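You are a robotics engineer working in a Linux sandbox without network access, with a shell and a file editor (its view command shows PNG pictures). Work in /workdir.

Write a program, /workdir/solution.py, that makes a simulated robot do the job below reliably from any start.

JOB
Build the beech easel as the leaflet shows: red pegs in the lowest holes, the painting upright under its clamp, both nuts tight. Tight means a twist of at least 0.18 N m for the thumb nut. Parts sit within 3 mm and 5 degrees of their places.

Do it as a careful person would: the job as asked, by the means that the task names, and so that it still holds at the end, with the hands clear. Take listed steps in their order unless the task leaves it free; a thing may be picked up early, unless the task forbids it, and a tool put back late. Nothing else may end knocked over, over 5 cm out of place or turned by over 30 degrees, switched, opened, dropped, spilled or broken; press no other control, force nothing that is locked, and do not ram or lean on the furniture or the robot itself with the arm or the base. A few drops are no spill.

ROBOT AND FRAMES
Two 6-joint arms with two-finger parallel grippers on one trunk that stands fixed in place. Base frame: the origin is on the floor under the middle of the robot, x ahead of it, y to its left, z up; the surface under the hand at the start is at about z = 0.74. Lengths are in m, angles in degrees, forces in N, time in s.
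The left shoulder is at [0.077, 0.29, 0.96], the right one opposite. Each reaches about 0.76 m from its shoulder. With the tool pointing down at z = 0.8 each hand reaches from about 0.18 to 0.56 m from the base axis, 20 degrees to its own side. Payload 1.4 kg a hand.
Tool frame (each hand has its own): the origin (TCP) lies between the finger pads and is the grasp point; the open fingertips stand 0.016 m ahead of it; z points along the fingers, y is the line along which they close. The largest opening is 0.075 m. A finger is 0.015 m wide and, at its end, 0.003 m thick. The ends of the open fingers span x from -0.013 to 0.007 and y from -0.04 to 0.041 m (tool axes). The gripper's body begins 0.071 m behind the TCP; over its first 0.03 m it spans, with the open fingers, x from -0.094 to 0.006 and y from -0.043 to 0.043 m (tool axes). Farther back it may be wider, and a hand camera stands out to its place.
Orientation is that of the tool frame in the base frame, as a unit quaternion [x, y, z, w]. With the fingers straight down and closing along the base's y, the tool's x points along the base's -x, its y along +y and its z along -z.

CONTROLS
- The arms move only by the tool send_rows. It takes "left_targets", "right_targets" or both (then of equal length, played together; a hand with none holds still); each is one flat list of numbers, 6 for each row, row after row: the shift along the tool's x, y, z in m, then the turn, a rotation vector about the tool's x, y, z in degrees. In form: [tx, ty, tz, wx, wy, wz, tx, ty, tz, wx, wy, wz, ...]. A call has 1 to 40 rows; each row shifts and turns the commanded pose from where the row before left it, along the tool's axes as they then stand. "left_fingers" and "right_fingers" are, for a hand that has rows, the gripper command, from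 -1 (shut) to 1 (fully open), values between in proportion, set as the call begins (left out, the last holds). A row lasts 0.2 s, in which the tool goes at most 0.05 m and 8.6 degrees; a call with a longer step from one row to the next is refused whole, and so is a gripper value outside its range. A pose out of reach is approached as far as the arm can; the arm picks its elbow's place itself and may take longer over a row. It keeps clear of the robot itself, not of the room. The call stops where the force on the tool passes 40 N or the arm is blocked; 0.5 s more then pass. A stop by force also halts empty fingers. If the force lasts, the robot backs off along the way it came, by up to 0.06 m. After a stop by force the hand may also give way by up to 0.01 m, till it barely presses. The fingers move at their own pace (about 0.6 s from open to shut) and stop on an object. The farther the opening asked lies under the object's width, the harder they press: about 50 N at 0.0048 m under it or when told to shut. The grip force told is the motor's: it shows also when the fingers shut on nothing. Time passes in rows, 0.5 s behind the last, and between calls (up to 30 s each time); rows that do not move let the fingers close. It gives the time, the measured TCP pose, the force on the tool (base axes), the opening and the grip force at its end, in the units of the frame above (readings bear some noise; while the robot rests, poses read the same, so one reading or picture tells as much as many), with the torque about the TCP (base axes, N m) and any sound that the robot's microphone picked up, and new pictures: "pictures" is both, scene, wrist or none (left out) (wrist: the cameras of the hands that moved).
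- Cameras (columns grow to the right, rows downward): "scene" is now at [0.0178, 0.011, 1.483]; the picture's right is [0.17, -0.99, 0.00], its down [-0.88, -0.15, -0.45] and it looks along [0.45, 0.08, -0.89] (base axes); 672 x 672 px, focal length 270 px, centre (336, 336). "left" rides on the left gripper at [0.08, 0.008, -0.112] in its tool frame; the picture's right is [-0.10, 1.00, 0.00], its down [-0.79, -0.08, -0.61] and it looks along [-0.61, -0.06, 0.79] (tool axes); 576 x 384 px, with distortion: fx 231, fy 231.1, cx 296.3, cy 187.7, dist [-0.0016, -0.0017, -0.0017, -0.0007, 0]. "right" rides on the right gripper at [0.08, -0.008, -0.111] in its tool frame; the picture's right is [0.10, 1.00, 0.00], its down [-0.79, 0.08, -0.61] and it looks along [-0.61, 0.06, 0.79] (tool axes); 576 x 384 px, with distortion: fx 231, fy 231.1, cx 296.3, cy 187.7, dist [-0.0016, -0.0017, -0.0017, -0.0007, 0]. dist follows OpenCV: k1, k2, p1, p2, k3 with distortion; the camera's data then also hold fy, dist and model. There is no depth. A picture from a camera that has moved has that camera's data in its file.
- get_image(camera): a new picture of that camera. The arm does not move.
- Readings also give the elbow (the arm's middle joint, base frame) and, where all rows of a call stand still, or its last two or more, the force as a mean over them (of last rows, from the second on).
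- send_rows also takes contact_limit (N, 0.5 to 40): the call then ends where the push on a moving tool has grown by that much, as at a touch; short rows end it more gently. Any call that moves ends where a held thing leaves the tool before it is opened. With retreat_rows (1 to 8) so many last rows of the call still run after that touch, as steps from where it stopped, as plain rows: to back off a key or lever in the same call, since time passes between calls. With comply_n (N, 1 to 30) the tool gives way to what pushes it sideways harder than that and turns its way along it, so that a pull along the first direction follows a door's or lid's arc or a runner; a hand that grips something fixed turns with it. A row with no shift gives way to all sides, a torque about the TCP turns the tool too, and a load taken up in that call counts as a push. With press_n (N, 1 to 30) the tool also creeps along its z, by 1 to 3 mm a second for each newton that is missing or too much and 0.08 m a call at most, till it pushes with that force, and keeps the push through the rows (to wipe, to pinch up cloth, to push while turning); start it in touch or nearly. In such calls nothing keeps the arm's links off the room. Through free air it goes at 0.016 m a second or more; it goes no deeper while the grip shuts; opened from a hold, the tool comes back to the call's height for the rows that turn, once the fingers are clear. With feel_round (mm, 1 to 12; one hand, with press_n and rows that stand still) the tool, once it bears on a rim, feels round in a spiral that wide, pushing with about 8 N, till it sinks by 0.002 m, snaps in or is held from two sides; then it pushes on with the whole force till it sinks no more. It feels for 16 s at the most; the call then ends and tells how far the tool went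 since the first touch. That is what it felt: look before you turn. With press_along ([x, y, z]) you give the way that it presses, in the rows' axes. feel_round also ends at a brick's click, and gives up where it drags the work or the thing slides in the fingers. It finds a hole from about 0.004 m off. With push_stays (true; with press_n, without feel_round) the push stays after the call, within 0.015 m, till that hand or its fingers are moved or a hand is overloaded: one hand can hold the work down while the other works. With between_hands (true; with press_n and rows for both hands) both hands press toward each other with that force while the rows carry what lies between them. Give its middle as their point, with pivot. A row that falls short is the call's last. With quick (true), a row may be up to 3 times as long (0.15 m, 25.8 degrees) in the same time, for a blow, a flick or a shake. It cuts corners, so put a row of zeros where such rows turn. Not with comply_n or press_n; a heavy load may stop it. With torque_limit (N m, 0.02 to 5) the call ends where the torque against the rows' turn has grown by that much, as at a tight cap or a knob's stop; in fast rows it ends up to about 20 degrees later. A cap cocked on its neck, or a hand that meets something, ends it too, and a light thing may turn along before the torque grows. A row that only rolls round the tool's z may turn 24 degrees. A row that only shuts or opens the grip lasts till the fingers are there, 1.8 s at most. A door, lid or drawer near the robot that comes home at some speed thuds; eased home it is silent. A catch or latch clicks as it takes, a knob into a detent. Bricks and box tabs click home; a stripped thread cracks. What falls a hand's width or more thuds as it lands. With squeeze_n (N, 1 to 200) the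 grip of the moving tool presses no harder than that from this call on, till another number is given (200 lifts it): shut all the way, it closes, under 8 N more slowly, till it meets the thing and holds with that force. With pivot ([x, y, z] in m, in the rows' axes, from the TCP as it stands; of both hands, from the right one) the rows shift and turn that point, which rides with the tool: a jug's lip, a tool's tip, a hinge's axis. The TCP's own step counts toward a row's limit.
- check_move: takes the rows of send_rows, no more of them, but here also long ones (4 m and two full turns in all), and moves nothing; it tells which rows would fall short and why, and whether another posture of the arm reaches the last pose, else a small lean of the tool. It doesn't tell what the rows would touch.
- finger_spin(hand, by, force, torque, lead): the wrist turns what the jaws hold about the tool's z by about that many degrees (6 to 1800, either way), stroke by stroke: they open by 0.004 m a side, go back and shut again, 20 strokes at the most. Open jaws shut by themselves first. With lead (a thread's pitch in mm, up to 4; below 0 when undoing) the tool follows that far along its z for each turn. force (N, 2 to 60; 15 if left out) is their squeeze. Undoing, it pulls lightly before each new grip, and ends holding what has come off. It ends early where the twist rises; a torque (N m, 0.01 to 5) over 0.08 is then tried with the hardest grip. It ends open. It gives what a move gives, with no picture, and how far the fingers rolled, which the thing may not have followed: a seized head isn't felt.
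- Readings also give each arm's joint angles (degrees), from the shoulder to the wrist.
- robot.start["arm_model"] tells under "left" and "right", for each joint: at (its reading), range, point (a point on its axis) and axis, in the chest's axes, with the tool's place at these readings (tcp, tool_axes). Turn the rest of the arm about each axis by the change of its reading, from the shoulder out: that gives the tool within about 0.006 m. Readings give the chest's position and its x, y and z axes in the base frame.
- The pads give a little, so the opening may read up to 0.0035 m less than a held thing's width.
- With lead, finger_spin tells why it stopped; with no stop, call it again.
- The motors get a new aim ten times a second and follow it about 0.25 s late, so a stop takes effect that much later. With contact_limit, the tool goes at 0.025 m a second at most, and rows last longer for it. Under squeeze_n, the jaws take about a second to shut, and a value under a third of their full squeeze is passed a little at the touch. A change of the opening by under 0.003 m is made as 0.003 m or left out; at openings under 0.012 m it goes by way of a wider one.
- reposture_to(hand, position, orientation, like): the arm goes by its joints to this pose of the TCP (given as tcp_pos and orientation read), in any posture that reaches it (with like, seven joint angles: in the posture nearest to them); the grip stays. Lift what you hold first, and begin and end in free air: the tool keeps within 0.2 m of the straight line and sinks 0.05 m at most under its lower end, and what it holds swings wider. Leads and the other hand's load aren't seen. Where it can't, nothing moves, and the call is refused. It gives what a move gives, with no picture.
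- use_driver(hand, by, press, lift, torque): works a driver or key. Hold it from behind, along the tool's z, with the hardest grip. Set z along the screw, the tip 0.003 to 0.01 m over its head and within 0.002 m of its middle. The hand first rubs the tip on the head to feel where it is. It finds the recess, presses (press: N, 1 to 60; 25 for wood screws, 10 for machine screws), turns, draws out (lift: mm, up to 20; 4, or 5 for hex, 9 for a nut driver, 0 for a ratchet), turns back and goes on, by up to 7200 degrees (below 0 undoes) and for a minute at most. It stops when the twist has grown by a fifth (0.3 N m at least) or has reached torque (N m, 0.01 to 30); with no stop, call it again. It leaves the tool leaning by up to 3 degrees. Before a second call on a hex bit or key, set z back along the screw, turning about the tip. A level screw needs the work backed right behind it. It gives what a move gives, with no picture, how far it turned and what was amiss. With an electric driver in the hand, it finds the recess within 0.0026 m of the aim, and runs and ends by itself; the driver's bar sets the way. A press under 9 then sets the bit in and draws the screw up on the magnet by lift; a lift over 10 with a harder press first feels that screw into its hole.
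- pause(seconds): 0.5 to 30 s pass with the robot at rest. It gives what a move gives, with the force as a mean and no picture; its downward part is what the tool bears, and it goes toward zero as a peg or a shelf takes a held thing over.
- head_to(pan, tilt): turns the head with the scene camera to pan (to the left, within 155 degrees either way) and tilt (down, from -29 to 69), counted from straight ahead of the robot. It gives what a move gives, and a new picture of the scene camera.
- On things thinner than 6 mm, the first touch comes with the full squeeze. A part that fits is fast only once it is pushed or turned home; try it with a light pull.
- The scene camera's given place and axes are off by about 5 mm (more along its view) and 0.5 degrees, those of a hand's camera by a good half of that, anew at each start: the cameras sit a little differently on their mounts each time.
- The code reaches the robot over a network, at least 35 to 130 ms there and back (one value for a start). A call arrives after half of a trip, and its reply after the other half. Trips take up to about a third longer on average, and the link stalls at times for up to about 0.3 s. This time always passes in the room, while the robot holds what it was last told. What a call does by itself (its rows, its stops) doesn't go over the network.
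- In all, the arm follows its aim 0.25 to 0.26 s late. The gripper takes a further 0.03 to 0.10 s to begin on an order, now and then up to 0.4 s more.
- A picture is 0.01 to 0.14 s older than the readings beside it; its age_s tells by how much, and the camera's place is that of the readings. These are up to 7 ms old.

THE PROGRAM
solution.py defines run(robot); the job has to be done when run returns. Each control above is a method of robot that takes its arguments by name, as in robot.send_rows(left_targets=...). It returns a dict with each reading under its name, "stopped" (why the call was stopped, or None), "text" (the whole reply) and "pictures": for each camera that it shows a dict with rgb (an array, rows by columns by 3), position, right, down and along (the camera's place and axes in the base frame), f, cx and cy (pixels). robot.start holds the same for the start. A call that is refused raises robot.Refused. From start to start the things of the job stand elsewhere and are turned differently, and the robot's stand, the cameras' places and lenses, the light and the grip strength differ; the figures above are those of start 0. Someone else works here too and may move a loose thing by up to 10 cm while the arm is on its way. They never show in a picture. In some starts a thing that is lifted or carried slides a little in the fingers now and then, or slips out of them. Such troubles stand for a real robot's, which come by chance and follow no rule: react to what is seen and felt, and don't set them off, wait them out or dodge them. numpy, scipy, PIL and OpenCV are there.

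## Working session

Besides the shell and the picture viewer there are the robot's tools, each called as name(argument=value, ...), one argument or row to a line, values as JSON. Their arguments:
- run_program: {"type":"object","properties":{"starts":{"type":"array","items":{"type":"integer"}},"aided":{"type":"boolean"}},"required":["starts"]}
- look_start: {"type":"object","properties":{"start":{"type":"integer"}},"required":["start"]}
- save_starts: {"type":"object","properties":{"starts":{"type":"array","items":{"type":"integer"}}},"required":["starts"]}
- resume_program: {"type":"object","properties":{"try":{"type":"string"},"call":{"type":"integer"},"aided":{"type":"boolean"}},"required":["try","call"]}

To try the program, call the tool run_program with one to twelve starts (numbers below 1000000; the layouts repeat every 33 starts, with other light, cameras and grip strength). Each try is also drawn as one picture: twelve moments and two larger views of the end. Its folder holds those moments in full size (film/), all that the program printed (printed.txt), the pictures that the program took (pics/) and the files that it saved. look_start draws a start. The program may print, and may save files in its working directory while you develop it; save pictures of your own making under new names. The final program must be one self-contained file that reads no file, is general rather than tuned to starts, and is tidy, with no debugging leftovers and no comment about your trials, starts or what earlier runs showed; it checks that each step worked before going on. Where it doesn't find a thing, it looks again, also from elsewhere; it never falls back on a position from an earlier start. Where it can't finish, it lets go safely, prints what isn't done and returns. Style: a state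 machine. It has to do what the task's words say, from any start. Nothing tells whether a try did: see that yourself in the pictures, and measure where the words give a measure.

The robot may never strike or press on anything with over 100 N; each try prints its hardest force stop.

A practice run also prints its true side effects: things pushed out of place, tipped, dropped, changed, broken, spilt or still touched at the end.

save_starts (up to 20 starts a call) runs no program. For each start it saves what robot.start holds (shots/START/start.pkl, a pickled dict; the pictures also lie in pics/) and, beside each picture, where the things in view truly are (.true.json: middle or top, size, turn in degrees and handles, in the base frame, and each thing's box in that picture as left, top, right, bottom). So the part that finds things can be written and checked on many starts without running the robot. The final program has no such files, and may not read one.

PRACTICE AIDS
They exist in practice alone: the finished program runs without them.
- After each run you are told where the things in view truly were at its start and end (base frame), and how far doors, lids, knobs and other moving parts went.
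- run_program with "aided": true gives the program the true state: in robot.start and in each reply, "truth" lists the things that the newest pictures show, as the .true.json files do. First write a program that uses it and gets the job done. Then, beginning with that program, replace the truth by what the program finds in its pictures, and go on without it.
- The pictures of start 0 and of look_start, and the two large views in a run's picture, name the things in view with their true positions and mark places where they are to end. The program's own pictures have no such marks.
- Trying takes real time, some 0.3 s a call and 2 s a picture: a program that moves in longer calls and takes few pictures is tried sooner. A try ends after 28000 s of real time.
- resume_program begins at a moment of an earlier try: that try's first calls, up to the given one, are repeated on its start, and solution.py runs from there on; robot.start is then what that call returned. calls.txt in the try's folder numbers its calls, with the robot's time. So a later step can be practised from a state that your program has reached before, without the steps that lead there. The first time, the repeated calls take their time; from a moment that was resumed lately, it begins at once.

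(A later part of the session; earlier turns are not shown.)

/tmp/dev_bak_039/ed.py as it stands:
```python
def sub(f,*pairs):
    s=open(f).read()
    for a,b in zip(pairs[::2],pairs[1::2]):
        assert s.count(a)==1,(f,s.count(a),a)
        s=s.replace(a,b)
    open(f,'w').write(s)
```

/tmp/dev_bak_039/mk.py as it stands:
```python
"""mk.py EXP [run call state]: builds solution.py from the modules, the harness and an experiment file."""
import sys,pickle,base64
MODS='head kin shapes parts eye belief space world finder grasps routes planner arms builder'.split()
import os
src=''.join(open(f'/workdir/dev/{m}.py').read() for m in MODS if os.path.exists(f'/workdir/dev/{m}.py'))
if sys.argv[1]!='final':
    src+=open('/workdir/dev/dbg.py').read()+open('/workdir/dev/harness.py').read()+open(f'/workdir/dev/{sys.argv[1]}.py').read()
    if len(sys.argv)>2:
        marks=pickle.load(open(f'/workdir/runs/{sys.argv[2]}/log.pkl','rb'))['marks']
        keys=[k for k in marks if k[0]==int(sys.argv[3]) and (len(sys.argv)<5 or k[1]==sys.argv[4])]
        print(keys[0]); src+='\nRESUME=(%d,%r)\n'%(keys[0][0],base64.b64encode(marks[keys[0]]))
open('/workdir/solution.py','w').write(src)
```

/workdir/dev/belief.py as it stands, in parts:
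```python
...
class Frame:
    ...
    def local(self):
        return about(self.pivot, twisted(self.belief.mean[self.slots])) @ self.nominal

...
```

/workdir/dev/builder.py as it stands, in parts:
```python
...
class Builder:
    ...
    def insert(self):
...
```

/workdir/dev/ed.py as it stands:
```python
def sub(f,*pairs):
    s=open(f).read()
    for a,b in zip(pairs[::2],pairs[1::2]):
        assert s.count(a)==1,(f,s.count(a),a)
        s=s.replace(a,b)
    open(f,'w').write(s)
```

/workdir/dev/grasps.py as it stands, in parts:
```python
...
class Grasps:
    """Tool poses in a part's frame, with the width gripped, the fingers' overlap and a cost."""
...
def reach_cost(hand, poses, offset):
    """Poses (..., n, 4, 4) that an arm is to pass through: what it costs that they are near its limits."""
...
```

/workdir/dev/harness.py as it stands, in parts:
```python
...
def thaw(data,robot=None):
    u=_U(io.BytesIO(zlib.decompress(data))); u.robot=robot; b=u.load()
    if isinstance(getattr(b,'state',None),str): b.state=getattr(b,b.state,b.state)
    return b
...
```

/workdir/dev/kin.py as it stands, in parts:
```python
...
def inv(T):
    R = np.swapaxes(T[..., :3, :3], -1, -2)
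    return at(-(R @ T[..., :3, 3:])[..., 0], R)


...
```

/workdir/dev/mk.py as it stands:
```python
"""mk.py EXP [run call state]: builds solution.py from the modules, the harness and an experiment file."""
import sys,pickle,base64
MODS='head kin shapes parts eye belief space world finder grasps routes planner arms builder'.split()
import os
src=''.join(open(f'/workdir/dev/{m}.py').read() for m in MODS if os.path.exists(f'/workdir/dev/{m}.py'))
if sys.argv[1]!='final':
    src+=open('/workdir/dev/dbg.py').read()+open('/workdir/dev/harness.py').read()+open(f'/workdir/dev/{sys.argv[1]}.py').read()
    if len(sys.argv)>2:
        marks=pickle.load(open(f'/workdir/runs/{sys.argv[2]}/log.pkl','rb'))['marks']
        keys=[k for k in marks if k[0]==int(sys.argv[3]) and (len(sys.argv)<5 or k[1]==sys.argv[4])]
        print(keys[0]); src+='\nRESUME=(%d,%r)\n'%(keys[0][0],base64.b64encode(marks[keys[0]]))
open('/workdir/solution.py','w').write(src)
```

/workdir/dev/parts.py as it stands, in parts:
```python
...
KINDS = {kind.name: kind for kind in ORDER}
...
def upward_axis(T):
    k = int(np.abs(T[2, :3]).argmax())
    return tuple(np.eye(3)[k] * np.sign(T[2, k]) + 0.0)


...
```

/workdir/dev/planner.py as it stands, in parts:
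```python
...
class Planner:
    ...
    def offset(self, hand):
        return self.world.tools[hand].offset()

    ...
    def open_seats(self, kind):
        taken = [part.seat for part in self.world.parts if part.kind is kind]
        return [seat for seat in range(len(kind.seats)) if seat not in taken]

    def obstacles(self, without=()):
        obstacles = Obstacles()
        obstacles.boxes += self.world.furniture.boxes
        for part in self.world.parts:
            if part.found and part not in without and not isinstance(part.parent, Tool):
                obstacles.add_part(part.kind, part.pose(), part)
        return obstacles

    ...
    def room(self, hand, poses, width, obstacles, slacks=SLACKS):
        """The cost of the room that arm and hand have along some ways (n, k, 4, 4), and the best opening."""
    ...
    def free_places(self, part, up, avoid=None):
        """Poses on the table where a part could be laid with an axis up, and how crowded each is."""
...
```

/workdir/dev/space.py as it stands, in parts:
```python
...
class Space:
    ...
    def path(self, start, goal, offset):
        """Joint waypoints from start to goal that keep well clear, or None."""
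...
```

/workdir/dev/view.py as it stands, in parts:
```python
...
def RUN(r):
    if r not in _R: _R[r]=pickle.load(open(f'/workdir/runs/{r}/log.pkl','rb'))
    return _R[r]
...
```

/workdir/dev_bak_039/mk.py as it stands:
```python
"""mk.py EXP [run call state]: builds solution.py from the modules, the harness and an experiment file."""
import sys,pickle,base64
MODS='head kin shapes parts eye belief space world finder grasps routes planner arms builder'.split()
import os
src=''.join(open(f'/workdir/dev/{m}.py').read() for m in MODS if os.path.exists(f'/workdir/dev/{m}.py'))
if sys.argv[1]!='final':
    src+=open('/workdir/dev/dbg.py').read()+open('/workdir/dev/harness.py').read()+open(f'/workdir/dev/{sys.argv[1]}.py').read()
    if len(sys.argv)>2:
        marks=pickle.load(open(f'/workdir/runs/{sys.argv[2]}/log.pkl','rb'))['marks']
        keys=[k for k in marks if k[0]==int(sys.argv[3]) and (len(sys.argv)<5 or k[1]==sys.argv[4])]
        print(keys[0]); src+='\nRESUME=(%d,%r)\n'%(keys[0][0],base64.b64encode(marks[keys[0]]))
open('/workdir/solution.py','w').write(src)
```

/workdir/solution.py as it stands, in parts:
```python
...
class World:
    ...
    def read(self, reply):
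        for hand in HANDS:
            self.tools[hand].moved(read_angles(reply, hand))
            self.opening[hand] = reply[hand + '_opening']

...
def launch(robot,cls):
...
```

```bash
cd /workdir/dev; sed -n 283,336p planner.py; cat > /tmp/pd.py <<'E'
import os,sys; sys.path.insert(0,'/workdir/dev')
os.chdir('/workdir/dev')
from view import *
R=RUN('039_start17')
for k in R['marks']:
    if k[0]==553:
        b=thaw(R['marks'][k]); b.move.shunned=[]; print(k,b.move.part.kind.name)
        self=b.planner; move=b.move
        part, hand = move.part, move.hand
        places, crowding = self.free_places(part, upward_axis(move.origin)); print(len(places), part.local(), inv(part.local()), move.grasp.poses,move.origin,part.parent)
        ways = self.ways(places, Grasps(inv(part.local()), 0.0, move.grasp.overlap, 0.0))
        cost = reach_cost(hand, ways, self.offset(hand)); print(np.isfinite(cost).sum())
        some = np.argsort(cost)[:min(150, np.isfinite(cost).sum())]
        print(self.room(hand, ways[some], np.full(len(some), move.grasp.width), self.obstacles(), self.SLACKS[1:2])[0])
        print(ways[some[0]])
E
python3 /tmp/pd.py
```

```text
            if cost.min(initial=np.inf) < best[0]:
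                best = cost.min(), self.swept(hand, self.easel() @ fittings.poses[cost.argmin()])
        return best

    @staticmethod
    def swept(hand, poses):
        return carried(poses, hand_balls(hand, 0.05)).reshape(-1, 4)

    def clear(self, balls, kept):
        """A move that takes some loose part out of the room that the hand needs."""
        blockers = [] if balls is None else self.obstacles(kept).touched(balls[None], 0.008)
        return cheapest(self.aside(part, balls) for part in blockers if part in self.loose())

    def unblock(self, part):
        """A move that makes a part easier to take: a neighbour is put aside, or it is raked nearer."""
        T, fixed = part.pose(), self.obstacles([other for other in self.loose() if other is not part])
        grasps, moves = grasps_of(part.kind.name, upward_axis(T)), []
        for hand in HANDS:
            cost, _, swings = self.picks(part, hand, fixed)
            blocked = (self.picks(part, hand, self.obstacles())[0] + grasps.cost).min() > (cost + grasps.cost).min() + 1.5
            for k in best_few(cost + grasps.cost, 3) if blocked and not any(moves) else ():
                moves.append(self.clear(self.swept(hand, self.ways(T @ swings[k], grasps[k])), [part]))
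        return cheapest(moves) or self.rake(part)

    def direct(self, part):
        """The cheapest move of a part straight into a seat, or None."""
        kind, up, moves = part.kind, upward_axis(part.pose()), []
        for hand in HANDS:
            pick, slack, swings = self.picks(part, hand, self.obstacles())
            for seat in self.open_seats(kind) if np.isfinite(pick).any() else ():
                fittings, cost = self.fits(kind, up, seat, hand, self.obstacles([part]))
                total = cost + pick[fittings.grasp]
                if np.isfinite(total).any():
                    k = total.argmin()
                    g = fittings.grasp[k]
                    moves.append(Move(total[k], part, hand, grasps_of(kind.name, up)[g], (slack[g], fittings.slack[k]), swings[g],
                                      kind.seats[seat] @ kind.spins[fittings.spin[k]], seat))
        return cheapest(moves)

    def free_places(self, part, up, avoid=None):
        """Poses on the table where a part could be laid with an axis up, and how crowded each is."""
        kind = part.kind
        x, y, yaw = [a.ravel() for a in np.meshgrid(np.arange(0.22, 0.58, 0.025), np.arange(-0.58, 0.59, 0.025),
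                                                    np.arange(0, 360, 90.0 if kind.round and up[2] else 20.0))]
        places = shift(x, y) @ rz(yaw) @ resting(kind, up)
        places = places[self.world.table_room(apply(places, corners(np.c_[kind.shape.lo, kind.shape.hi].ravel()))).min(1) > 0.015]
        balls = carried(places, part_balls(kind, 0.025))
        room = self.obstacles([part]).clearance(balls)
        if part is not self.world.sill:
            room = np.minimum(room, Obstacles().add(self.easel(), self.FOOTPRINT).clearance(balls) - self.ELBOW_ROOM + 0.012)
        keep = room > 0.016
        if avoid is not None:
            low = avoid[avoid[:, 2] < TABLE_Z + kind.shape.hi[2] + 0.04]
            low = np.vstack([low[::len(low) // 150 + 1], avoid[:1]])
(553, 'recover') peg
5398 [[ 0.006 -0.573 -0.819 -0.006]
 [-1.    -0.022  0.008 -0.001]
 [-0.022  0.819 -0.573  0.023]
 [ 0.     0.     0.     1.   ]] [[ 0.006 -1.    -0.022 -0.   ]
 [-0.573 -0.022  0.819 -0.022]
 [-0.819  0.008 -0.573  0.008]
 [ 0.     0.     0.     1.   ]] [[ 0.    -1.     0.     0.   ]
 [-0.643  0.     0.766 -0.02 ]
 [-0.766  0.    -0.643  0.01 ]
 [ 0.     0.     0.     1.   ]] [[-0.494  0.87   0.     0.366]
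 [-0.87  -0.494 -0.     0.069]
 [ 0.    -0.     1.     0.748]
 [ 0.     0.     0.     1.   ]] <lib.Tool object at 0x7f133c97d6a0>
1573
[inf inf inf inf inf inf inf inf inf inf inf inf inf inf inf inf inf inf inf inf inf inf inf inf inf inf inf inf inf inf inf inf inf inf inf inf inf inf inf inf inf inf
 inf inf inf inf inf inf inf inf inf inf inf inf inf inf inf inf inf inf inf inf inf inf inf inf inf inf inf inf inf inf inf inf inf inf inf inf inf inf inf inf inf inf
 inf inf inf inf inf inf inf inf inf inf inf inf inf inf inf inf inf inf inf inf inf inf inf inf inf inf inf inf inf inf inf inf inf inf inf inf inf inf inf inf inf inf
 inf inf inf inf inf inf inf inf inf inf inf inf inf inf inf inf inf inf inf inf inf inf inf inf]
[[[-0.564 -0.195  0.803  0.37 ]
  [-0.106  0.981  0.164 -0.015]
  [-0.819  0.008 -0.573  0.775]
  [ 0.     0.     0.     1.   ]]

 [[-0.564 -0.195  0.803  0.395]
  [-0.106  0.981  0.164 -0.009]
  [-0.819  0.008 -0.573  0.756]
  [ 0.     0.     0.     1.   ]]

 [[-0.564 -0.195  0.803  0.395]
  [-0.106  0.981  0.164 -0.009]
  [-0.819  0.008 -0.573  0.791]
  [ 0.     0.     0.     1.   ]]]
```

```bash
cd /workdir/dev; python3 - <<'E'
from ed import sub
sub('planner.py',"ways = self.ways(places, Grasps(inv(part.local()), 0.0, move.grasp.overlap, 0.0))","ways = self.ways(places, move.grasp)")
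E
sed -i 's/print(k,b.move.part.kind.name)/print(k,b.move.part.kind.name,b.planner.put_down(b.move)); break/' /tmp/pd.py; python3 /tmp/pd.py
cat > e1.py <<'E'
class E(Dev):
    TROUBLES=5; MAXTIME=5400; MAXCALLS=1800
def run(robot): launch(robot,E)
E
cd ..; python3 dev/mk.py e1; python3 -c "import ast;ast.parse(open('/workdir/solution.py').read())"
```

```text
(553, 'recover') peg [[ 0.5    0.866  0.     0.367]
 [-0.866  0.5    0.     0.069]
 [ 0.     0.     1.     0.748]
 [ 0.     0.     0.     1.   ]]
```

```bash
cd /workdir; cat > dev/e11.py <<'E'
class E(Dev):
    TROUBLES=3; MAXTIME=1500; MAXCALLS=500
    def STOP(self): return self.state.__name__=='choose' and not self.planner.open_seats(KINDS['dipper rail'])
def run(robot):
    t=time.time(); launch(robot,E); print('CLOCK',time.strftime('%H:%M:%S',time.gmtime(t)),time.strftime('%H:%M:%S',time.gmtime()),os.cpu_count())
E
python3 dev/mk.py e11
```

```text
(no output)
```

run_program(
  starts=[1,2,3,6,7,8,9,10,11,12,13,14],
  aided=true,
)

```text
start 1: the program ran to its end; ended at 701 s after 288 calls; force stops 0; side effects: ea foot1 is still touched; picture: runs/040_start1/film.png
truly, at the start (base frame, m): easel sill middle [0.465, 0.065, 0.754], turned 43.0 degrees; easel foot middle [0.406, 0.19, 0.754], turned -100.0 degrees; easel foot middle [0.389, -0.092, 0.754], turned -63.0 degrees; dipper rail middle [0.191, 0.054, 0.754], turned -76.0 degrees; dipper cup middle [0.293, -0.179, 0.757], turned 167.0 degrees; easel upright middle [0.411, 0.25, 0.752], turned -90.0 degrees; ledge peg middle [0.278, 0.145, 0.748], turned -90.0 degrees; easel upright middle [0.396, 0.285, 0.752], turned -90.0 degrees; ledge peg middle [0.212, 0.226, 0.748], turned -68.0 degrees; easel ledge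 middle [0.452, -0.194, 0.751], turned -176.0 degrees; small canvas painting middle [0.476, 0.45, 0.79], turned -14.0 degrees; canvas clamp middle [0.436, -0.335, 0.751], turned 136.0 degrees; head rail middle [0.455, 0.391, 0.746], turned 4.0 degrees; thumb nut middle [0.259, -0.381, 0.749], turned 100.0 degrees; thumb nut middle [0.303, 0.087, 0.749], turned 176.0 degrees; leaflet middle [0.691, -0.045, 0.873], turned -82.0 degrees
truly, at the end (base frame, m): easel sill middle [0.274, -0.124, 0.754], turned -100.0 degrees; easel foot middle [0.406, 0.19, 0.754], turned -100.0 degrees; easel foot middle [0.309, -0.188, 0.786], turned 81.0 degrees; dipper rail middle [0.191, 0.054, 0.754], turned -76.0 degrees; dipper cup middle [0.25, -0.305, 0.757], turned -20.0 degrees; easel upright middle [0.411, 0.25, 0.752], turned -90.0 degrees; ledge peg middle [0.278, 0.145, 0.748], turned -90.0 degrees; easel upright middle [0.396, 0.285, 0.752], turned -90.0 degrees; ledge peg middle [0.212, 0.226, 0.748], turned -68.0 degrees; easel ledge middle [0.522, -0.2, 0.751], turned 80.0 degrees; canvas clamp middle [0.436, -0.335, 0.751], turned 136.0 degrees; thumb nut middle [0.259, -0.381, 0.749], turned 100.0 degrees; thumb nut middle [0.303, 0.087, 0.749], turned 176.0 degrees; leaflet middle [0.691, -0.045, 0.873], turned -82.0 degrees
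20s insert foot right seat 0
   #247 r0 -3.5 5 31 / -10 7 0  at -3.3 5.1 30.1 / -9.8 7.1 0  F 1 -1 -1
   #249 r0 -3.5 5 23.6 / -10 7 0  at -2.3 4.2 25 / -10.7 8.2 0.3  F -1 -0 -1
   #251 r0 5 5 22.1 / -10 7 0  at -0.8 4.1 24.6 / -10.5 7.7 0.1  F -1 0 2
   #253 r0 2.5 5 19 / -10 4.2 0  at 0.7 4.4 25.5 / -10 4.6 0.6  F -2 -0 7
   #254 r0 1.2 5 17 / -8 -0 -0  at 1.6 4.8 27 / -7.1 0.6 1  F 0 -2 12
  look#255 foot:0.74 cup:0.31 err [-0.1  0.4 -0.4] sill [-6. -3.  0.]
  eye2#256 foot:0.59 err [-0.2  0.  -0.7] sill [-5. -3.  0.]
   #256 r0 SEEN h=25.4  at -0.4 4.4 27.2 / -7.4 0.3 1.1  F 1 -2 12
#256 640s withdraw foot right seat 0
#257 643s offer foot right seat 0
#257 643s align foot right seat 0
  look#259 foot:0.77 cup:0.29 err [ 0.   0.4 -0.2] sill [-5. -3.  0.]
  eye2#260 foot:0.76 err [ 0.1  0.1 -0.3] sill [-5. -3.  0.]
#260 646s insert foot right seat 0
   #262 r1 3.5 5 31 / -10 -7 0  at 3.5 6.5 30.8 / -9.1 -6.8 0.1  F -1 -0 -1
   #264 r1 3.5 5 23.6 / -10 -7 0  at 2.8 7 26.4 / -10 -4.6 0.7  F -1 1 4
   #266 r1 -5 5 22.1 / -10 -7 0  at 2.2 6.6 25.9 / -9.9 -5.7 -0.2  F -0 -0 3
   #268 r1 -2.5 5 19 / -10 -4.2 0  at 1.1 6.3 25.3 / -9.5 -5.6 0.2  F -2 1 9
   #269 r1 -1.2 5 17 / -8 -0 -0  at 0.2 6.4 27.5 / -6.9 -0.3 0.9  F -0 -1 13
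  look#270 foot:0.76 cup:0.30 err [-0.9  0.5 -0.3] sill [-5. -2.  0.]
  eye2#271 foot:0.58 err [-0.8  0.3 -0.5] sill [-5. -3.  0.]
   #271 r1 SEEN h=26.0  at 2.2 6 27.6 / -7 -0.6 0.8  F -1 -1 10
#271 669s withdraw foot right seat 0
#272 673s offer foot right seat 0
#272 673s look_on foot right seat 0
  eye2#273 foot:0.66 err [0.3 0.1 0.8] sill [-6. -3.  0.]
#273 676s align foot right seat 0
  look#275 foot:0.72 cup:0.28 err [-0.4  0.4 -0.5] sill [-6. -2.  0.]
  eye2#276 foot:0.75 err [-0.2  0.3  0.3] sill [-6. -2.  0.]
#276 680s insert foot right seat 0
   #278 r0 -3.5 5 31 / -10 7 0  at -4 5.2 30.3 / -9.3 7.5 -0.1  F 0 0 -2
   #280 r0 -3.5 5 23.6 / -10 7 0  at -3.6 5 25.1 / -9.1 7.7 -0  F -0 0 2
   #282 r0 5 5 22.1 / -10 7 0  at -2.2 5.3 25 / -9.6 7.9 0.5  F 0 1 3
   #284 r0 2.5 5 19 / -10 4.2 0  at -0.2 5 25.9 / -9.6 5.1 0.7  F 0 1 9
   #285 r0 1.2 5 17 / -8 -0 -0  at 1.1 5.2 27.6 / -6.7 0.5 0.9  F -0 -2 12
  look#286 foot:0.76 cup:0.26 err [-0.7  0.4  0.8] sill [-6. -2.  0.]
  eye2#287 foot:0.67 err [-0.7  0.4  0.6] sill [-5. -2.  0.]
   #287 r0 SEEN h=26.2  at -2.1 5.7 27.8 / -6.8 0.6 1  F 1 -1 11
#287 699s withdraw foot right seat 0
CAP
WALL 1513 cpu 118 {'call': 785, 'pic': 535}
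VERDICT foot -1,8,32 t7
CLOCK 02:53:22 03:18:36 2

start 2: the program ran to its end; ended at 777 s after 318 calls; force stops 0; side effects: ea foot0 is still touched; picture: runs/040_start2/film.png
truly, at the start (base frame, m): easel sill middle [0.667, -0.086, 0.754], turned 103.0 degrees; easel foot middle [0.543, 0.064, 0.754], turned -77.0 degrees; easel foot middle [0.528, -0.103, 0.754], turned -16.0 degrees; dipper rail middle [0.415, -0.105, 0.754], turned -83.0 degrees; dipper cup middle [0.473, -0.386, 0.757], turned -108.0 degrees; easel upright middle [0.602, 0.128, 0.752], turned -87.0 degrees; ledge peg middle [0.407, 0.046, 0.748], turned -115.0 degrees; easel upright middle [0.536, 0.182, 0.752], turned -91.0 degrees; ledge peg middle [0.394, 0.095, 0.748], turned -66.0 degrees; easel ledge middle [0.481, -0.257, 0.751], turned -169.0 degrees; small canvas painting middle [0.653, 0.321, 0.79], turned -17.0 degrees; canvas clamp middle [0.59, -0.369, 0.751], turned 175.0 degrees; head rail middle [0.597, 0.244, 0.746], turned -174.0 degrees; thumb nut middle [0.398, -0.365, 0.749], turned 171.0 degrees; thumb nut middle [0.566, -0.456, 0.749], turned -68.0 degrees
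truly, at the end (base frame, m): easel sill middle [0.488, -0.326, 0.754], turned -151.0 degrees; easel foot middle [0.514, -0.258, 0.773], turned -151.0 degrees; easel foot middle [0.413, -0.307, 0.754], turned -150.0 degrees; dipper rail middle [0.437, -0.056, 0.754], turned 140.0 degrees; dipper cup middle [0.511, -0.429, 0.757], turned 73.0 degrees; easel upright middle [0.602, 0.128, 0.752], turned -87.0 degrees; ledge peg middle [0.407, 0.046, 0.748], turned -115.0 degrees; easel upright middle [0.536, 0.182, 0.752], turned -91.0 degrees; ledge peg middle [0.394, 0.095, 0.748], turned -66.0 degrees; easel ledge middle [0.465, -0.579, 0.751], turned 160.0 degrees; small canvas painting middle [0.653, 0.321, 0.79], turned -17.0 degrees; canvas clamp middle [0.538, -0.113, 0.751], turned 122.0 degrees; thumb nut middle [0.388, -0.453, 0.749], turned 171.0 degrees; thumb nut middle [0.566, -0.456, 0.749], turned -68.0 degrees; leaflet middle [0.902, -0.111, 0.873], turned -89.0 degrees
 0
#280 714s offer foot right seat 0
#280 714s align foot right seat 0
  look#282 foot:0.71 cup:0.39 err [-1.  -0.1  0.4] sill [9. 1. 0.]
  eye2#283 foot:0.49 err [-1.  -0.2  0.5] sill [8. 1. 0.]
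#283 717s insert foot right seat 0
   #284 r1 3.5 5 31 / -10 -7 0  at 2.8 5 31.4 / -11 -6.3 0.1  F 1 -0 -1
   #286 r1 3.5 5 23.6 / -10 -7 0  at 3.5 6.1 25.8 / -11 -5.9 0.3  F 1 -0 1
   #288 r1 -5 5 22.1 / -10 -7 0  at -2.1 4.7 19.7 / -9.8 -4.2 0.6  F 1 -1 -1
   #290 r1 -2.5 5 19 / -10 -4.2 0  at -1.5 4.2 18.6 / -10.6 -3.5 -0  F 1 -0 -1
   #291 r1 -1.2 5 17 / -8 -0 -0  at -1.1 4.4 14.3 / -8.5 -0.2 -0.2  F -1 -0 -1
  look#292 foot:0.71 ledg:0.40 cup:0.40 err [-0.2 -0.2  0.5] sill [9. 2. 0.]
  eye2#293 foot:0.67 cup:0.26 err [-0.3 -0.2  0.6] sill [9. 2. 0.]
   #293 r1 SEEN h=12.3  at -0.5 5.3 14.4 / -8.5 -0.2 -0.4  F -1 1 -1
#293 735s align foot right seat 0
  look#295 foot:0.75 cup:0.38 err [-0.1 -0.3  0.4] sill [9. 2. 0.]
  eye2#296 foot:0.83 cup:0.29 err [-0.1 -0.2  0.4] sill [9. 2. 0.]
#296 740s insert foot right seat 0
   #297 r1 0 4 15.5 / -5 -0 -0  at -0.2 3.9 14.9 / -4.9 -0.2 0.1  F -1 -0 -1
   #298 r1 0 3 12 / -5 -0 -0  at 0.1 4.4 14 / -5.4 -0.1 -0  F 1 -1 1
   #300 r1 0 -6 10.5 / -4 -0 -0  at -0.8 -0.1 13.8 / -5.5 0.2 -0.3  F 1 -1 0
   #301 r1 0 -1 5 / 0 0 0  at -0.1 2 13.8 / 1.6 -0.1 -0.1  F 3 -1 3
  look#302 foot:0.74 err [-0.8 -0.4 -0.4] sill [9. 1. 0.]
  eye2#303 foot:0.80 cup:0.28 err [-0.9 -0.2 -0.4] sill [9. 1. 0.]
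   #303 r1 SEEN h=14.7  at -0.8 1 14.3 / 1.8 -0.1 -0.1  F 3 -0 2
#303 752s align foot right seat 0
  look#305 foot:0.72 cup:0.36 err [0.  0.8 0.3] sill [9. 2. 0.]
  eye2#306 foot:0.77 cup:0.29 err [0.1 0.7 0.3] sill [9. 2. 0.]
#306 756s insert foot right seat 0
   #308 r1 0 4 15.5 / -5 -0 -0  at -0.3 3.7 15.4 / -4.6 -0.2 0  F -1 -1 0
   #309 r1 0 3 12 / -5 -0 -0  at 0.2 4 13.9 / -5.4 -0.1 -0.1  F 0 -1 -0
   #311 r1 0 -6 10.5 / -4 -0 -0  at -0.9 0.2 13.6 / -5.5 0.2 -0.3  F 0 -1 -0
   #312 r1 0 -1 5 / 0 0 0  at 0.1 2 13.5 / 1.3 -0.1 -0.2  F 1 -2 3
  look#313 foot:0.71 err [ 0.3 -0.3 -0.3] sill [9. 1. 0.]
  eye2#314 foot:0.82 cup:0.27 err [-0.5  0.1 -0.3] sill [8. 1. 0.]
   #314 r1 SEEN h=14.6  at -0.8 2.7 14.2 / 1.5 -0 -0.3  F 1 -1 2
#314 770s align foot right seat 0
  look#316 foot:0.73 cup:0.37 err [-0.6 -0.4 -0.5] sill [9. 1. 0.]
  eye2#317 foot:0.76 cup:0.29 err [-0.6 -0.5 -0.5] sill [9. 1. 0.]
#317 775s insert foot right seat 0
CAP
WALL 1507 cpu 126 {'call': 745, 'pic': 564}
VERDICT foot 0,6,19 t4 | foot 0,0,0
CLOCK 02:52:01 03:17:10 2

start 3: the program ran to its end; ended at 654 s after 273 calls; force stops 0; side effects: ea foot0 is still touched; picture: runs/040_start3/film.png
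truly, at the start (base frame, m): easel sill middle [0.44, -0.038, 0.754], turned -166.0 degrees; easel foot middle [0.417, 0.198, 0.754], turned 78.0 degrees; easel foot middle [0.559, -0.313, 0.754], turned 145.0 degrees; dipper rail middle [0.359, 0.067, 0.754], turned 180.0 degrees; dipper cup middle [0.324, -0.288, 0.757], turned -111.0 degrees; easel upright middle [0.47, 0.133, 0.752], turned -91.0 degrees; ledge peg middle [0.251, 0.169, 0.748], turned -83.0 degrees; easel upright middle [0.528, 0.314, 0.752], turned -74.0 degrees; ledge peg middle [0.238, 0.206, 0.748], turned -86.0 degrees; easel ledge middle [0.434, -0.171, 0.751], turned 0.0 degrees; small canvas painting middle [0.44, 0.408, 0.79], turned -25.0 degrees; canvas clamp middle [0.431, -0.337, 0.751], turned -93.0 degrees; head rail middle [0.591, 0.497, 0.746], turned 162.0 degrees; thumb nut middle [0.261, -0.114, 0.749], turned -136.0 degrees; thumb nut middle [0.281, -0.232, 0.749], turned -82.0 degrees
truly, at the end (base frame, m): easel sill middle [0.253, -0.108, 0.754], turned -91.0 degrees; easel foot middle [0.299, -0.05, 0.798], turned 89.0 degrees; easel foot middle [0.559, -0.313, 0.754], turned 145.0 degrees; dipper rail middle [0.359, 0.067, 0.754], turned 180.0 degrees; dipper cup middle [0.324, -0.288, 0.757], turned -111.0 degrees; easel upright middle [0.47, 0.133, 0.752], turned -91.0 degrees; ledge peg middle [0.251, 0.169, 0.748], turned -83.0 degrees; easel upright middle [0.528, 0.314, 0.752], turned -74.0 degrees; ledge peg middle [0.238, 0.206, 0.748], turned -86.0 degrees; easel ledge middle [0.344, -0.44, 0.751], turned -60.0 degrees; small canvas painting middle [0.44, 0.408, 0.79], turned -25.0 degrees; canvas clamp middle [0.431, -0.337, 0.751], turned -93.0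 degrees; head rail middle [0.591, 0.497, 0.746], turned 162.0 degrees; thumb nut middle [0.441, -0.219, 0.749], turned 12.0 degrees; thumb nut middle [0.241, -0.288, 0.749], turned -81.0 degrees
5 22.1 / -10 -7 0  at 2.7 5.9 25.7 / -10.7 -5.6 0.1  F 2 -0 1
   #237 r1 -2.5 5 19 / -10 -4.2 0  at 1.9 5 26 / -11.3 -4.4 -0.4  F 0 1 3
   #238 r1 -1.2 5 17 / -8 -0 -0  at 0.3 5.7 27.9 / -8 0.3 -0  F 2 1 4
  look#239 foot:0.73 cup:0.35 err [ 1.3  1.  -0.2] sill [5. 5. 0.]
  eye2#240 foot:0.57 err [ 1.3  1.  -0.2] sill [5. 5. 0.]
   #240 r1 SEEN h=26.1  at 2.6 5.3 28.3 / -8.1 0.4 0.1  F 2 3 4
#240 584s withdraw foot left seat 1
#241 587s offer foot left seat 1
#241 587s look_on foot left seat 1
  eye2#242 foot:0.71 upri:0.28 err [0.6 0.5 0.6] sill [5. 5. 0.]
#242 593s align foot left seat 1
  look#244 foot:0.73 err [1.  0.9 0.5] sill [5. 5. 0.]
  eye2#245 foot:0.71 upri:0.28 peg:0.28 err [1.1 0.9 0.6] sill [5. 5. 0.]
#245 597s insert foot left seat 1
   #246 r0 -3.5 5 31 / -10 7 0  at -3.2 6 31.1 / -10.2 6.3 -0.1  F 0 1 -2
   #248 r0 -3.5 5 23.6 / -10 7 0  at -4.2 4.4 25.4 / -10.9 7.3 0  F -0 1 -0
   #250 r0 5 5 22.1 / -10 7 0  at -2 4.3 25 / -10.6 7.7 0  F -1 1 1
   #252 r0 2.5 5 19 / -10 4.2 0  at 0.2 5.3 25.5 / -10.2 5.5 -0  F 2 0 3
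   #253 r0 1.2 5 17 / -8 -0 -0  at 1.1 4 27.8 / -7.6 0.4 -0.1  F -1 1 5
  look#254 foot:0.72 cup:0.38 err [0.9 0.5 0.2] sill [5. 5. 0.]
  eye2#255 foot:0.71 upri:0.33 peg:0.30 err [0.9 0.5 0.3] sill [5. 5. 0.]
   #255 r0 SEEN h=26.1  at -1.8 5 27.9 / -7.5 0.6 0  F -1 0 5
#255 615s withdraw foot left seat 1
#256 619s offer foot left seat 1
#256 619s align foot left seat 1
  look#258 foot:0.76 cup:0.39 err [1.1 0.5 0.1] sill [5. 5. 0.]
  eye2#259 foot:0.67 upri:0.30 peg:0.36 err [1.2 0.5 0.2] sill [5. 5. 0.]
#259 622s insert foot left seat 1
   #261 r1 3.5 5 31 / -10 -7 0  at 3.7 5.1 30.2 / -10.1 -6.6 0.1  F -0 -1 -1
   #263 r1 3.5 5 23.6 / -10 -7 0  at 4.5 5.5 25.6 / -10.3 -6.4 0.1  F -0 1 1
   #265 r1 -5 5 22.1 / -10 -7 0  at 3.4 6.1 26 / -10.5 -5.3 0.2  F 0 0 2
   #267 r1 -2.5 5 19 / -10 -4.2 0  at 2.5 5.5 26.3 / -11.3 -3.8 -0.3  F 1 0 2
   #268 r1 -1.2 5 17 / -8 -0 -0  at 0.4 6.3 27.9 / -6.9 -0.2 0  F -1 -2 5
  look#269 foot:0.76 cup:0.40 err [ 0.9  0.4 -0.1] sill [5. 5. 0.]
  eye2#270 foot:0.74 upri:0.33 peg:0.33 cup:0.37 err [ 1.   0.4 -0. ] sill [5. 5. 0.]
   #270 r1 SEEN h=26.3  at 3.5 6.1 28 / -6.9 -0.2 0.1  F -1 -2 5
#270 644s withdraw foot left seat 1
#271 648s offer foot left seat 1
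#271 648s look_on foot left seat 1
  eye2#272 foot:0.46 upri:0.32 peg:0.21 cup:0.18 err [ 1.1  0.3 -0.5] sill [5. 5. 0.]
#272 652s align foot left seat 1
CAP
WALL 1505 cpu 128 {'call': 798, 'pic': 491}
VERDICT 
CLOCK 02:51:59 03:17:10 2

start 6: the program ran to its end; ended at 715 s after 282 calls; force stops 0; side effects: ea foot1 is still touched; picture: runs/040_start6/film.png
truly, at the start (base frame, m): easel sill middle [0.592, -0.063, 0.754], turned 122.0 degrees; easel foot middle [0.457, 0.07, 0.754], turned -85.0 degrees; easel foot middle [0.585, -0.228, 0.754], turned -97.0 degrees; dipper rail middle [0.413, -0.062, 0.754], turned 134.0 degrees; dipper cup middle [0.389, -0.178, 0.757], turned -97.0 degrees; easel upright middle [0.485, 0.13, 0.752], turned -92.0 degrees; ledge peg middle [0.296, 0.049, 0.748], turned -104.0 degrees; easel upright middle [0.614, 0.209, 0.752], turned -86.0 degrees; ledge peg middle [0.282, 0.135, 0.748], turned -90.0 degrees; easel ledge middle [0.475, -0.326, 0.751], turned -6.0 degrees; small canvas painting middle [0.513, 0.343, 0.79], turned 3.0 degrees; canvas clamp middle [0.553, -0.443, 0.751], turned 154.0 degrees; head rail middle [0.352, 0.243, 0.746], turned -71.0 degrees; thumb nut middle [0.326, -0.221, 0.749], turned -153.0 degrees; thumb nut middle [0.286, -0.093, 0.749], turned -1.0 degrees
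truly, at the end (base frame, m): easel sill middle [0.319, -0.074, 0.754], turned 70.0 degrees; easel foot middle [0.35, -0.145, 0.754], turned 70.0 degrees; easel foot middle [0.377, -0.034, 0.819], turned 69.0 degrees; dipper rail middle [0.298, -0.352, 0.754], turned -100.0 degrees; dipper cup middle [0.545, -0.154, 0.757], turned -97.0 degrees; easel upright middle [0.485, 0.13, 0.752], turned -92.0 degrees; ledge peg middle [0.296, 0.049, 0.748], turned -104.0 degrees; easel upright middle [0.614, 0.209, 0.752], turned -86.0 degrees; ledge peg middle [0.282, 0.135, 0.748], turned -90.0 degrees; easel ledge middle [0.475, -0.326, 0.751], turned -6.0 degrees; small canvas painting middle [0.513, 0.343, 0.79], turned 3.0 degrees; canvas clamp middle [0.553, -0.443, 0.751], turned 154.0 degrees; head rail middle [0.352, 0.243, 0.746], turned -71.0 degrees; thumb nut middle [0.393, -0.403, 0.749], turned 28.0 degrees; thumb nut middle [0.272, -0.28, 0.749], turned 148.0 degrees; leaflet middle [0.795, -0.142, 0.873], turned -88.0 degrees
.  0.]
  eye2#242 foot:0.54 err [0.2 0.  0.1] sill [-1.  0.  0.]
   #242 r0 SEEN h=14.7  at -0.3 6.5 16.6 / -7.8 0.2 0  F -1 0 -1
#242 598s align foot right seat 0
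  look#244 foot:0.83 err [-0.1 -0.8  0.5] sill [-1.  0.  0.]
  eye2#245 foot:0.48 err [-0.5  0.1  0.5] sill [-1.  0.  0.]
#245 602s insert foot right seat 0
   #246 r0 0 4 15.5 / -5 -0 -0  at 0.1 3.2 15.5 / -4.7 -0.9 0.2  F -1 1 -1
   #247 r0 0 3 12 / -5 -0 -0  at 0.1 3.6 14.4 / -7 1.3 0.4  F -0 0 1
   #249 r0 0 -6 10.5 / -4 -0 -0  at 0 -4.4 11.2 / -6.4 -1.9 -0.1  F -0 0 -1
   #250 r0 0 -1 5 / 0 0 0  at -1 -0.9 4.9 / -0 0 0.1  F -0 0 -0
  look#251 foot:0.86 err [ 0.3 -0.7  1. ] sill [-2.  0.  0.]
  eye2#252 foot:0.70 err [ 0.3 -0.8  0.9] sill [-2.  0.  0.]
   #252 r0 SEEN h=3.2  at -0.4 0.5 3.3 / -0.3 -0.1 -0.3  F -0 -0 -1
#252 615s slide foot right seat 0
#252 615s seat foot right seat 0
  look#253 foot:0.85 err [-0.1 -0.2  0.9] sill [-1.  0.  0.]
  eye2#254 foot:0.59 err [-0.1 -0.2  0.9] sill [-1.  0.  0.]
   #254 r0 SEEN h=0.3  at -0.5 0.1 0.3 / -0.3 0.2 -0.3  F -1 -1 1
#254 619s release foot right seat 0
  look#257 foot:0.91 err [-0.1  0.   0.1] sill [-1.  0.  0.]
#257 625s check foot right seat 0
  eye2#258 foot:0.64 err [-0.1  0.   0.2] sill [-1.  0.  0.]
#258 625s choose 
#259 636s approach foot right seat None
  look#260 foot:0.91 cup:0.31 err [ 0.5 -2.2 -0. ] sill [-1.  0.  0.]
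  look#261 foot:0.89 cup:0.25 err [ 0.5 -2.2 -0. ] sill [-1.  0.  0.]
#261 643s take foot right seat None
  settle 3.1 1.4 [ 1.  -0.4  0.6 -0.1  0.5  0. ]
  look#265 foot:0.71 cup:0.23 err [ 1.2 -1.5  1. ] sill [-1.  0.  0.]
#265 650s lay foot right seat None
  look#266 foot:0.79 dipp:0.20 err [ 4.3 -4.7  4. ] sill [-1.  0.  0.]
#267 663s release foot right seat None
  look#270 foot:0.93 err [ 5.6 -4.4 -0. ] sill [-1.  0.  0.]
#270 667s choose 
#270 667s approach foot right seat 1
  look#272 foot:0.90 upri:0.35 peg:0.32 err [-1.3 -2.8 -0. ] sill [-1.  0.  0.]
  look#273 foot:0.88 peg:0.39 err [-1.4 -2.8 -0. ] sill [-1.  1.  0.]
#273 682s take foot right seat 1
  settle 5.2 1.8 1.3 [-0.1  0.3  1.1 -0.3  0.5  0. ]
  look#278 foot:0.87 peg:0.39 peg:0.40 err [-2.2 -2.7 -1. ] sill [-1.  1.  0.]
#278 692s offer foot right seat 1
  look#279 foot:0.83 err [-0.3 -0.3 -0.1] sill [-1.  1.  0.]
#279 701s look_on foot right seat 1
  eye2#281 foot:0.62 dipp:0.27 err [ 0.4 -0.4  0. ] sill [-1.  0.  0.]
#281 714s align foot right seat 1
CAP
WALL 1529 cpu 129 {'call': 786, 'pic': 516}
VERDICT foot 0,0,0
CLOCK 02:52:42 03:18:15 2

start 7: the program ran to its end; ended at 676 s after 293 calls; force stops 0; side effects: ea foot1 is still touched; picture: runs/040_start7/film.png
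truly, at the start (base frame, m): easel sill middle [0.569, -0.083, 0.754], turned 28.0 degrees; easel foot middle [0.493, 0.086, 0.754], turned 102.0 degrees; easel foot middle [0.373, -0.103, 0.754], turned 91.0 degrees; dipper rail middle [0.37, -0.006, 0.754], turned -3.0 degrees; dipper cup middle [0.486, -0.183, 0.757], turned 88.0 degrees; easel upright middle [0.495, 0.146, 0.752], turned -89.0 degrees; ledge peg middle [0.4, 0.197, 0.748], turned -71.0 degrees; easel upright middle [0.58, 0.215, 0.752], turned -76.0 degrees; ledge peg middle [0.287, 0.126, 0.748], turned -71.0 degrees; easel ledge middle [0.401, -0.241, 0.751], turned -92.0 degrees; small canvas painting middle [0.547, 0.295, 0.79], turned 7.0 degrees; canvas clamp middle [0.659, -0.414, 0.751], turned 143.0 degrees; head rail middle [0.456, 0.375, 0.746], turned 8.0 degrees; thumb nut middle [0.321, -0.397, 0.749], turned -27.0 degrees; thumb nut middle [0.6, -0.188, 0.749], turned 144.0 degrees
truly, at the end (base frame, m): easel sill middle [0.318, -0.057, 0.754], turned 71.0 degrees; easel foot middle [0.493, 0.086, 0.754], turned 102.0 degrees; easel foot middle [0.338, -0.122, 0.821], turned 70.0 degrees; dipper rail middle [0.298, -0.324, 0.754], turned 80.0 degrees; dipper cup middle [0.421, -0.276, 0.757], turned 88.0 degrees; easel upright middle [0.495, 0.146, 0.752], turned -89.0 degrees; ledge peg middle [0.4, 0.197, 0.748], turned -71.0 degrees; easel upright middle [0.58, 0.215, 0.752], turned -76.0 degrees; ledge peg middle [0.287, 0.126, 0.748], turned -71.0 degrees; easel ledge middle [0.425, -0.425, 0.751], turned -60.0 degrees; small canvas painting middle [0.547, 0.295, 0.79], turned 7.0 degrees; canvas clamp middle [0.659, -0.414, 0.751], turned 143.0 degrees; head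 rail middle [0.456, 0.375, 0.746], turned 8.0 degrees; thumb nut middle [0.321, -0.397, 0.749], turned -27.0 degrees; thumb nut middle [0.6, -0.188, 0.749], turned 144.0 degrees
-0.3 -0.1] sill [-1. -4.  0.]
   #255 r0 SEEN h=14.7  at -0.5 4.7 14.3 / 1.3 -0.2 -0.2  F 0 -0 5
#255 579s align foot right seat 0
  look#257 foot:0.80 err [-0.2 -0.7 -0.3] sill [-2. -4.  0.]
  eye2#258 foot:0.66 err [-0.2 -0.6 -0.2] sill [-2. -4.  0.]
#258 583s insert foot right seat 0
   #258 r0 0 4 15.5 / -5 -0 -0  at -0.5 4.9 15.1 / -4.9 0.3 -0  F 0 -1 -1
   #259 r0 0 3 12 / -5 -0 -0  at 0 4.6 14 / -5.2 0.2 0.1  F 0 -0 1
   #261 r0 0 -6 10.5 / -4 -0 -0  at -0.7 3.4 13.9 / -5.4 -0.8 0.4  F -1 1 3
   #262 r0 0 -1 5 / 0 0 0  at -1 1.3 14.4 / 0.9 0.2 0.1  F -0 1 6
  look#263 foot:0.80 err [ 0.3 -0.7 -0. ] sill [-2. -4.  0.]
  eye2#264 foot:0.71 err [ 0.2 -0.7  0.1] sill [-2. -4. -0.]
   #264 r0 SEEN h=14.4  at -0.5 4.2 14.2 / 0.8 0.1 0.1  F -1 1 6
#264 594s align foot right seat 0
  look#266 foot:0.83 err [ 0.8 -0.1 -0.9] sill [-2. -5.  0.]
  eye2#267 foot:0.67 err [-0.1 -0.1 -0.4] sill [-2. -4.  0.]
#267 598s insert foot right seat 0
   #268 r0 0 4 15.5 / -5 -0 -0  at -0.9 4.4 16 / -4.9 0.4 0.1  F -0 -1 -0
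   #269 r0 0 3 12 / -5 -0 -0  at -1.2 3.4 13.8 / -5.4 -0 -0  F -0 -1 2
   #271 r0 0 -6 10.5 / -4 -0 -0  at -1.4 2.5 13.8 / -6.2 -0.1 0.5  F -1 1 2
   #272 r0 0 -1 5 / 0 0 0  at -0.9 1.3 14.3 / 0.8 0.4 0.2  F -1 0 6
  look#273 foot:0.80 err [ 0.1 -0.1 -0.1] sill [-1. -4.  0.]
  eye2#274 foot:0.76 err [-0.  -0.1  0.1] sill [-1. -4. -0.]
   #274 r0 SEEN h=14.3  at -0.5 3.9 14.1 / 0.7 0.5 0.1  F -0 1 5
#274 612s withdraw foot right seat 0
Trouble: the foot does not go in.
#275 616s recover foot right seat 0
#277 625s put_down foot right seat 0
  look#278 foot:0.91 err [-0.4 -0.5 -1. ] sill [-2. -4.  0.]
#278 627s lay foot right seat None
  look#279 foot:0.91 cup:0.24 err [-0.  -2.6 -0.6] sill [-2. -4.  0.]
#280 636s release foot right seat None
  look#283 foot:0.93 cup:0.23 err [-0.2 -2.7 -0. ] sill [-2. -4.  0.]
#283 640s choose 
#283 640s approach foot right seat 0
  look#284 foot:0.93 cup:0.28 err [-0.2 -2.7 -0. ] sill [-2. -4.  0.]
  look#285 foot:0.92 cup:0.23 err [-0.3 -2.6 -0. ] sill [-2. -4.  0.]
#285 648s take foot right seat 0
  settle 3.0 0.5 [-0.1 -0.2 -0.4 -0.   0.1  0.2]
  look#289 foot:0.90 cup:0.25 err [-0.2 -3.4 -1.8] sill [-2. -4. -0.]
#289 656s offer foot right seat 0
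  look#290 foot:0.82 err [-0.4 -1.1 -1.5] sill [-2. -4.  0.]
#290 662s look_on foot right seat 0
  eye2#292 foot:0.51 err [-0.9 -0.8  1.1] sill [-2. -4.  0.]
#292 675s align foot right seat 0
CAP
WALL 1528 cpu 123 {'call': 781, 'pic': 534}
VERDICT 
CLOCK 02:52:40 03:18:11 2

start 8: the program ran to its end; ended at 703 s after 276 calls; force stops 0; side effects: ea foot0 is still touched; picture: runs/040_start8/film.png
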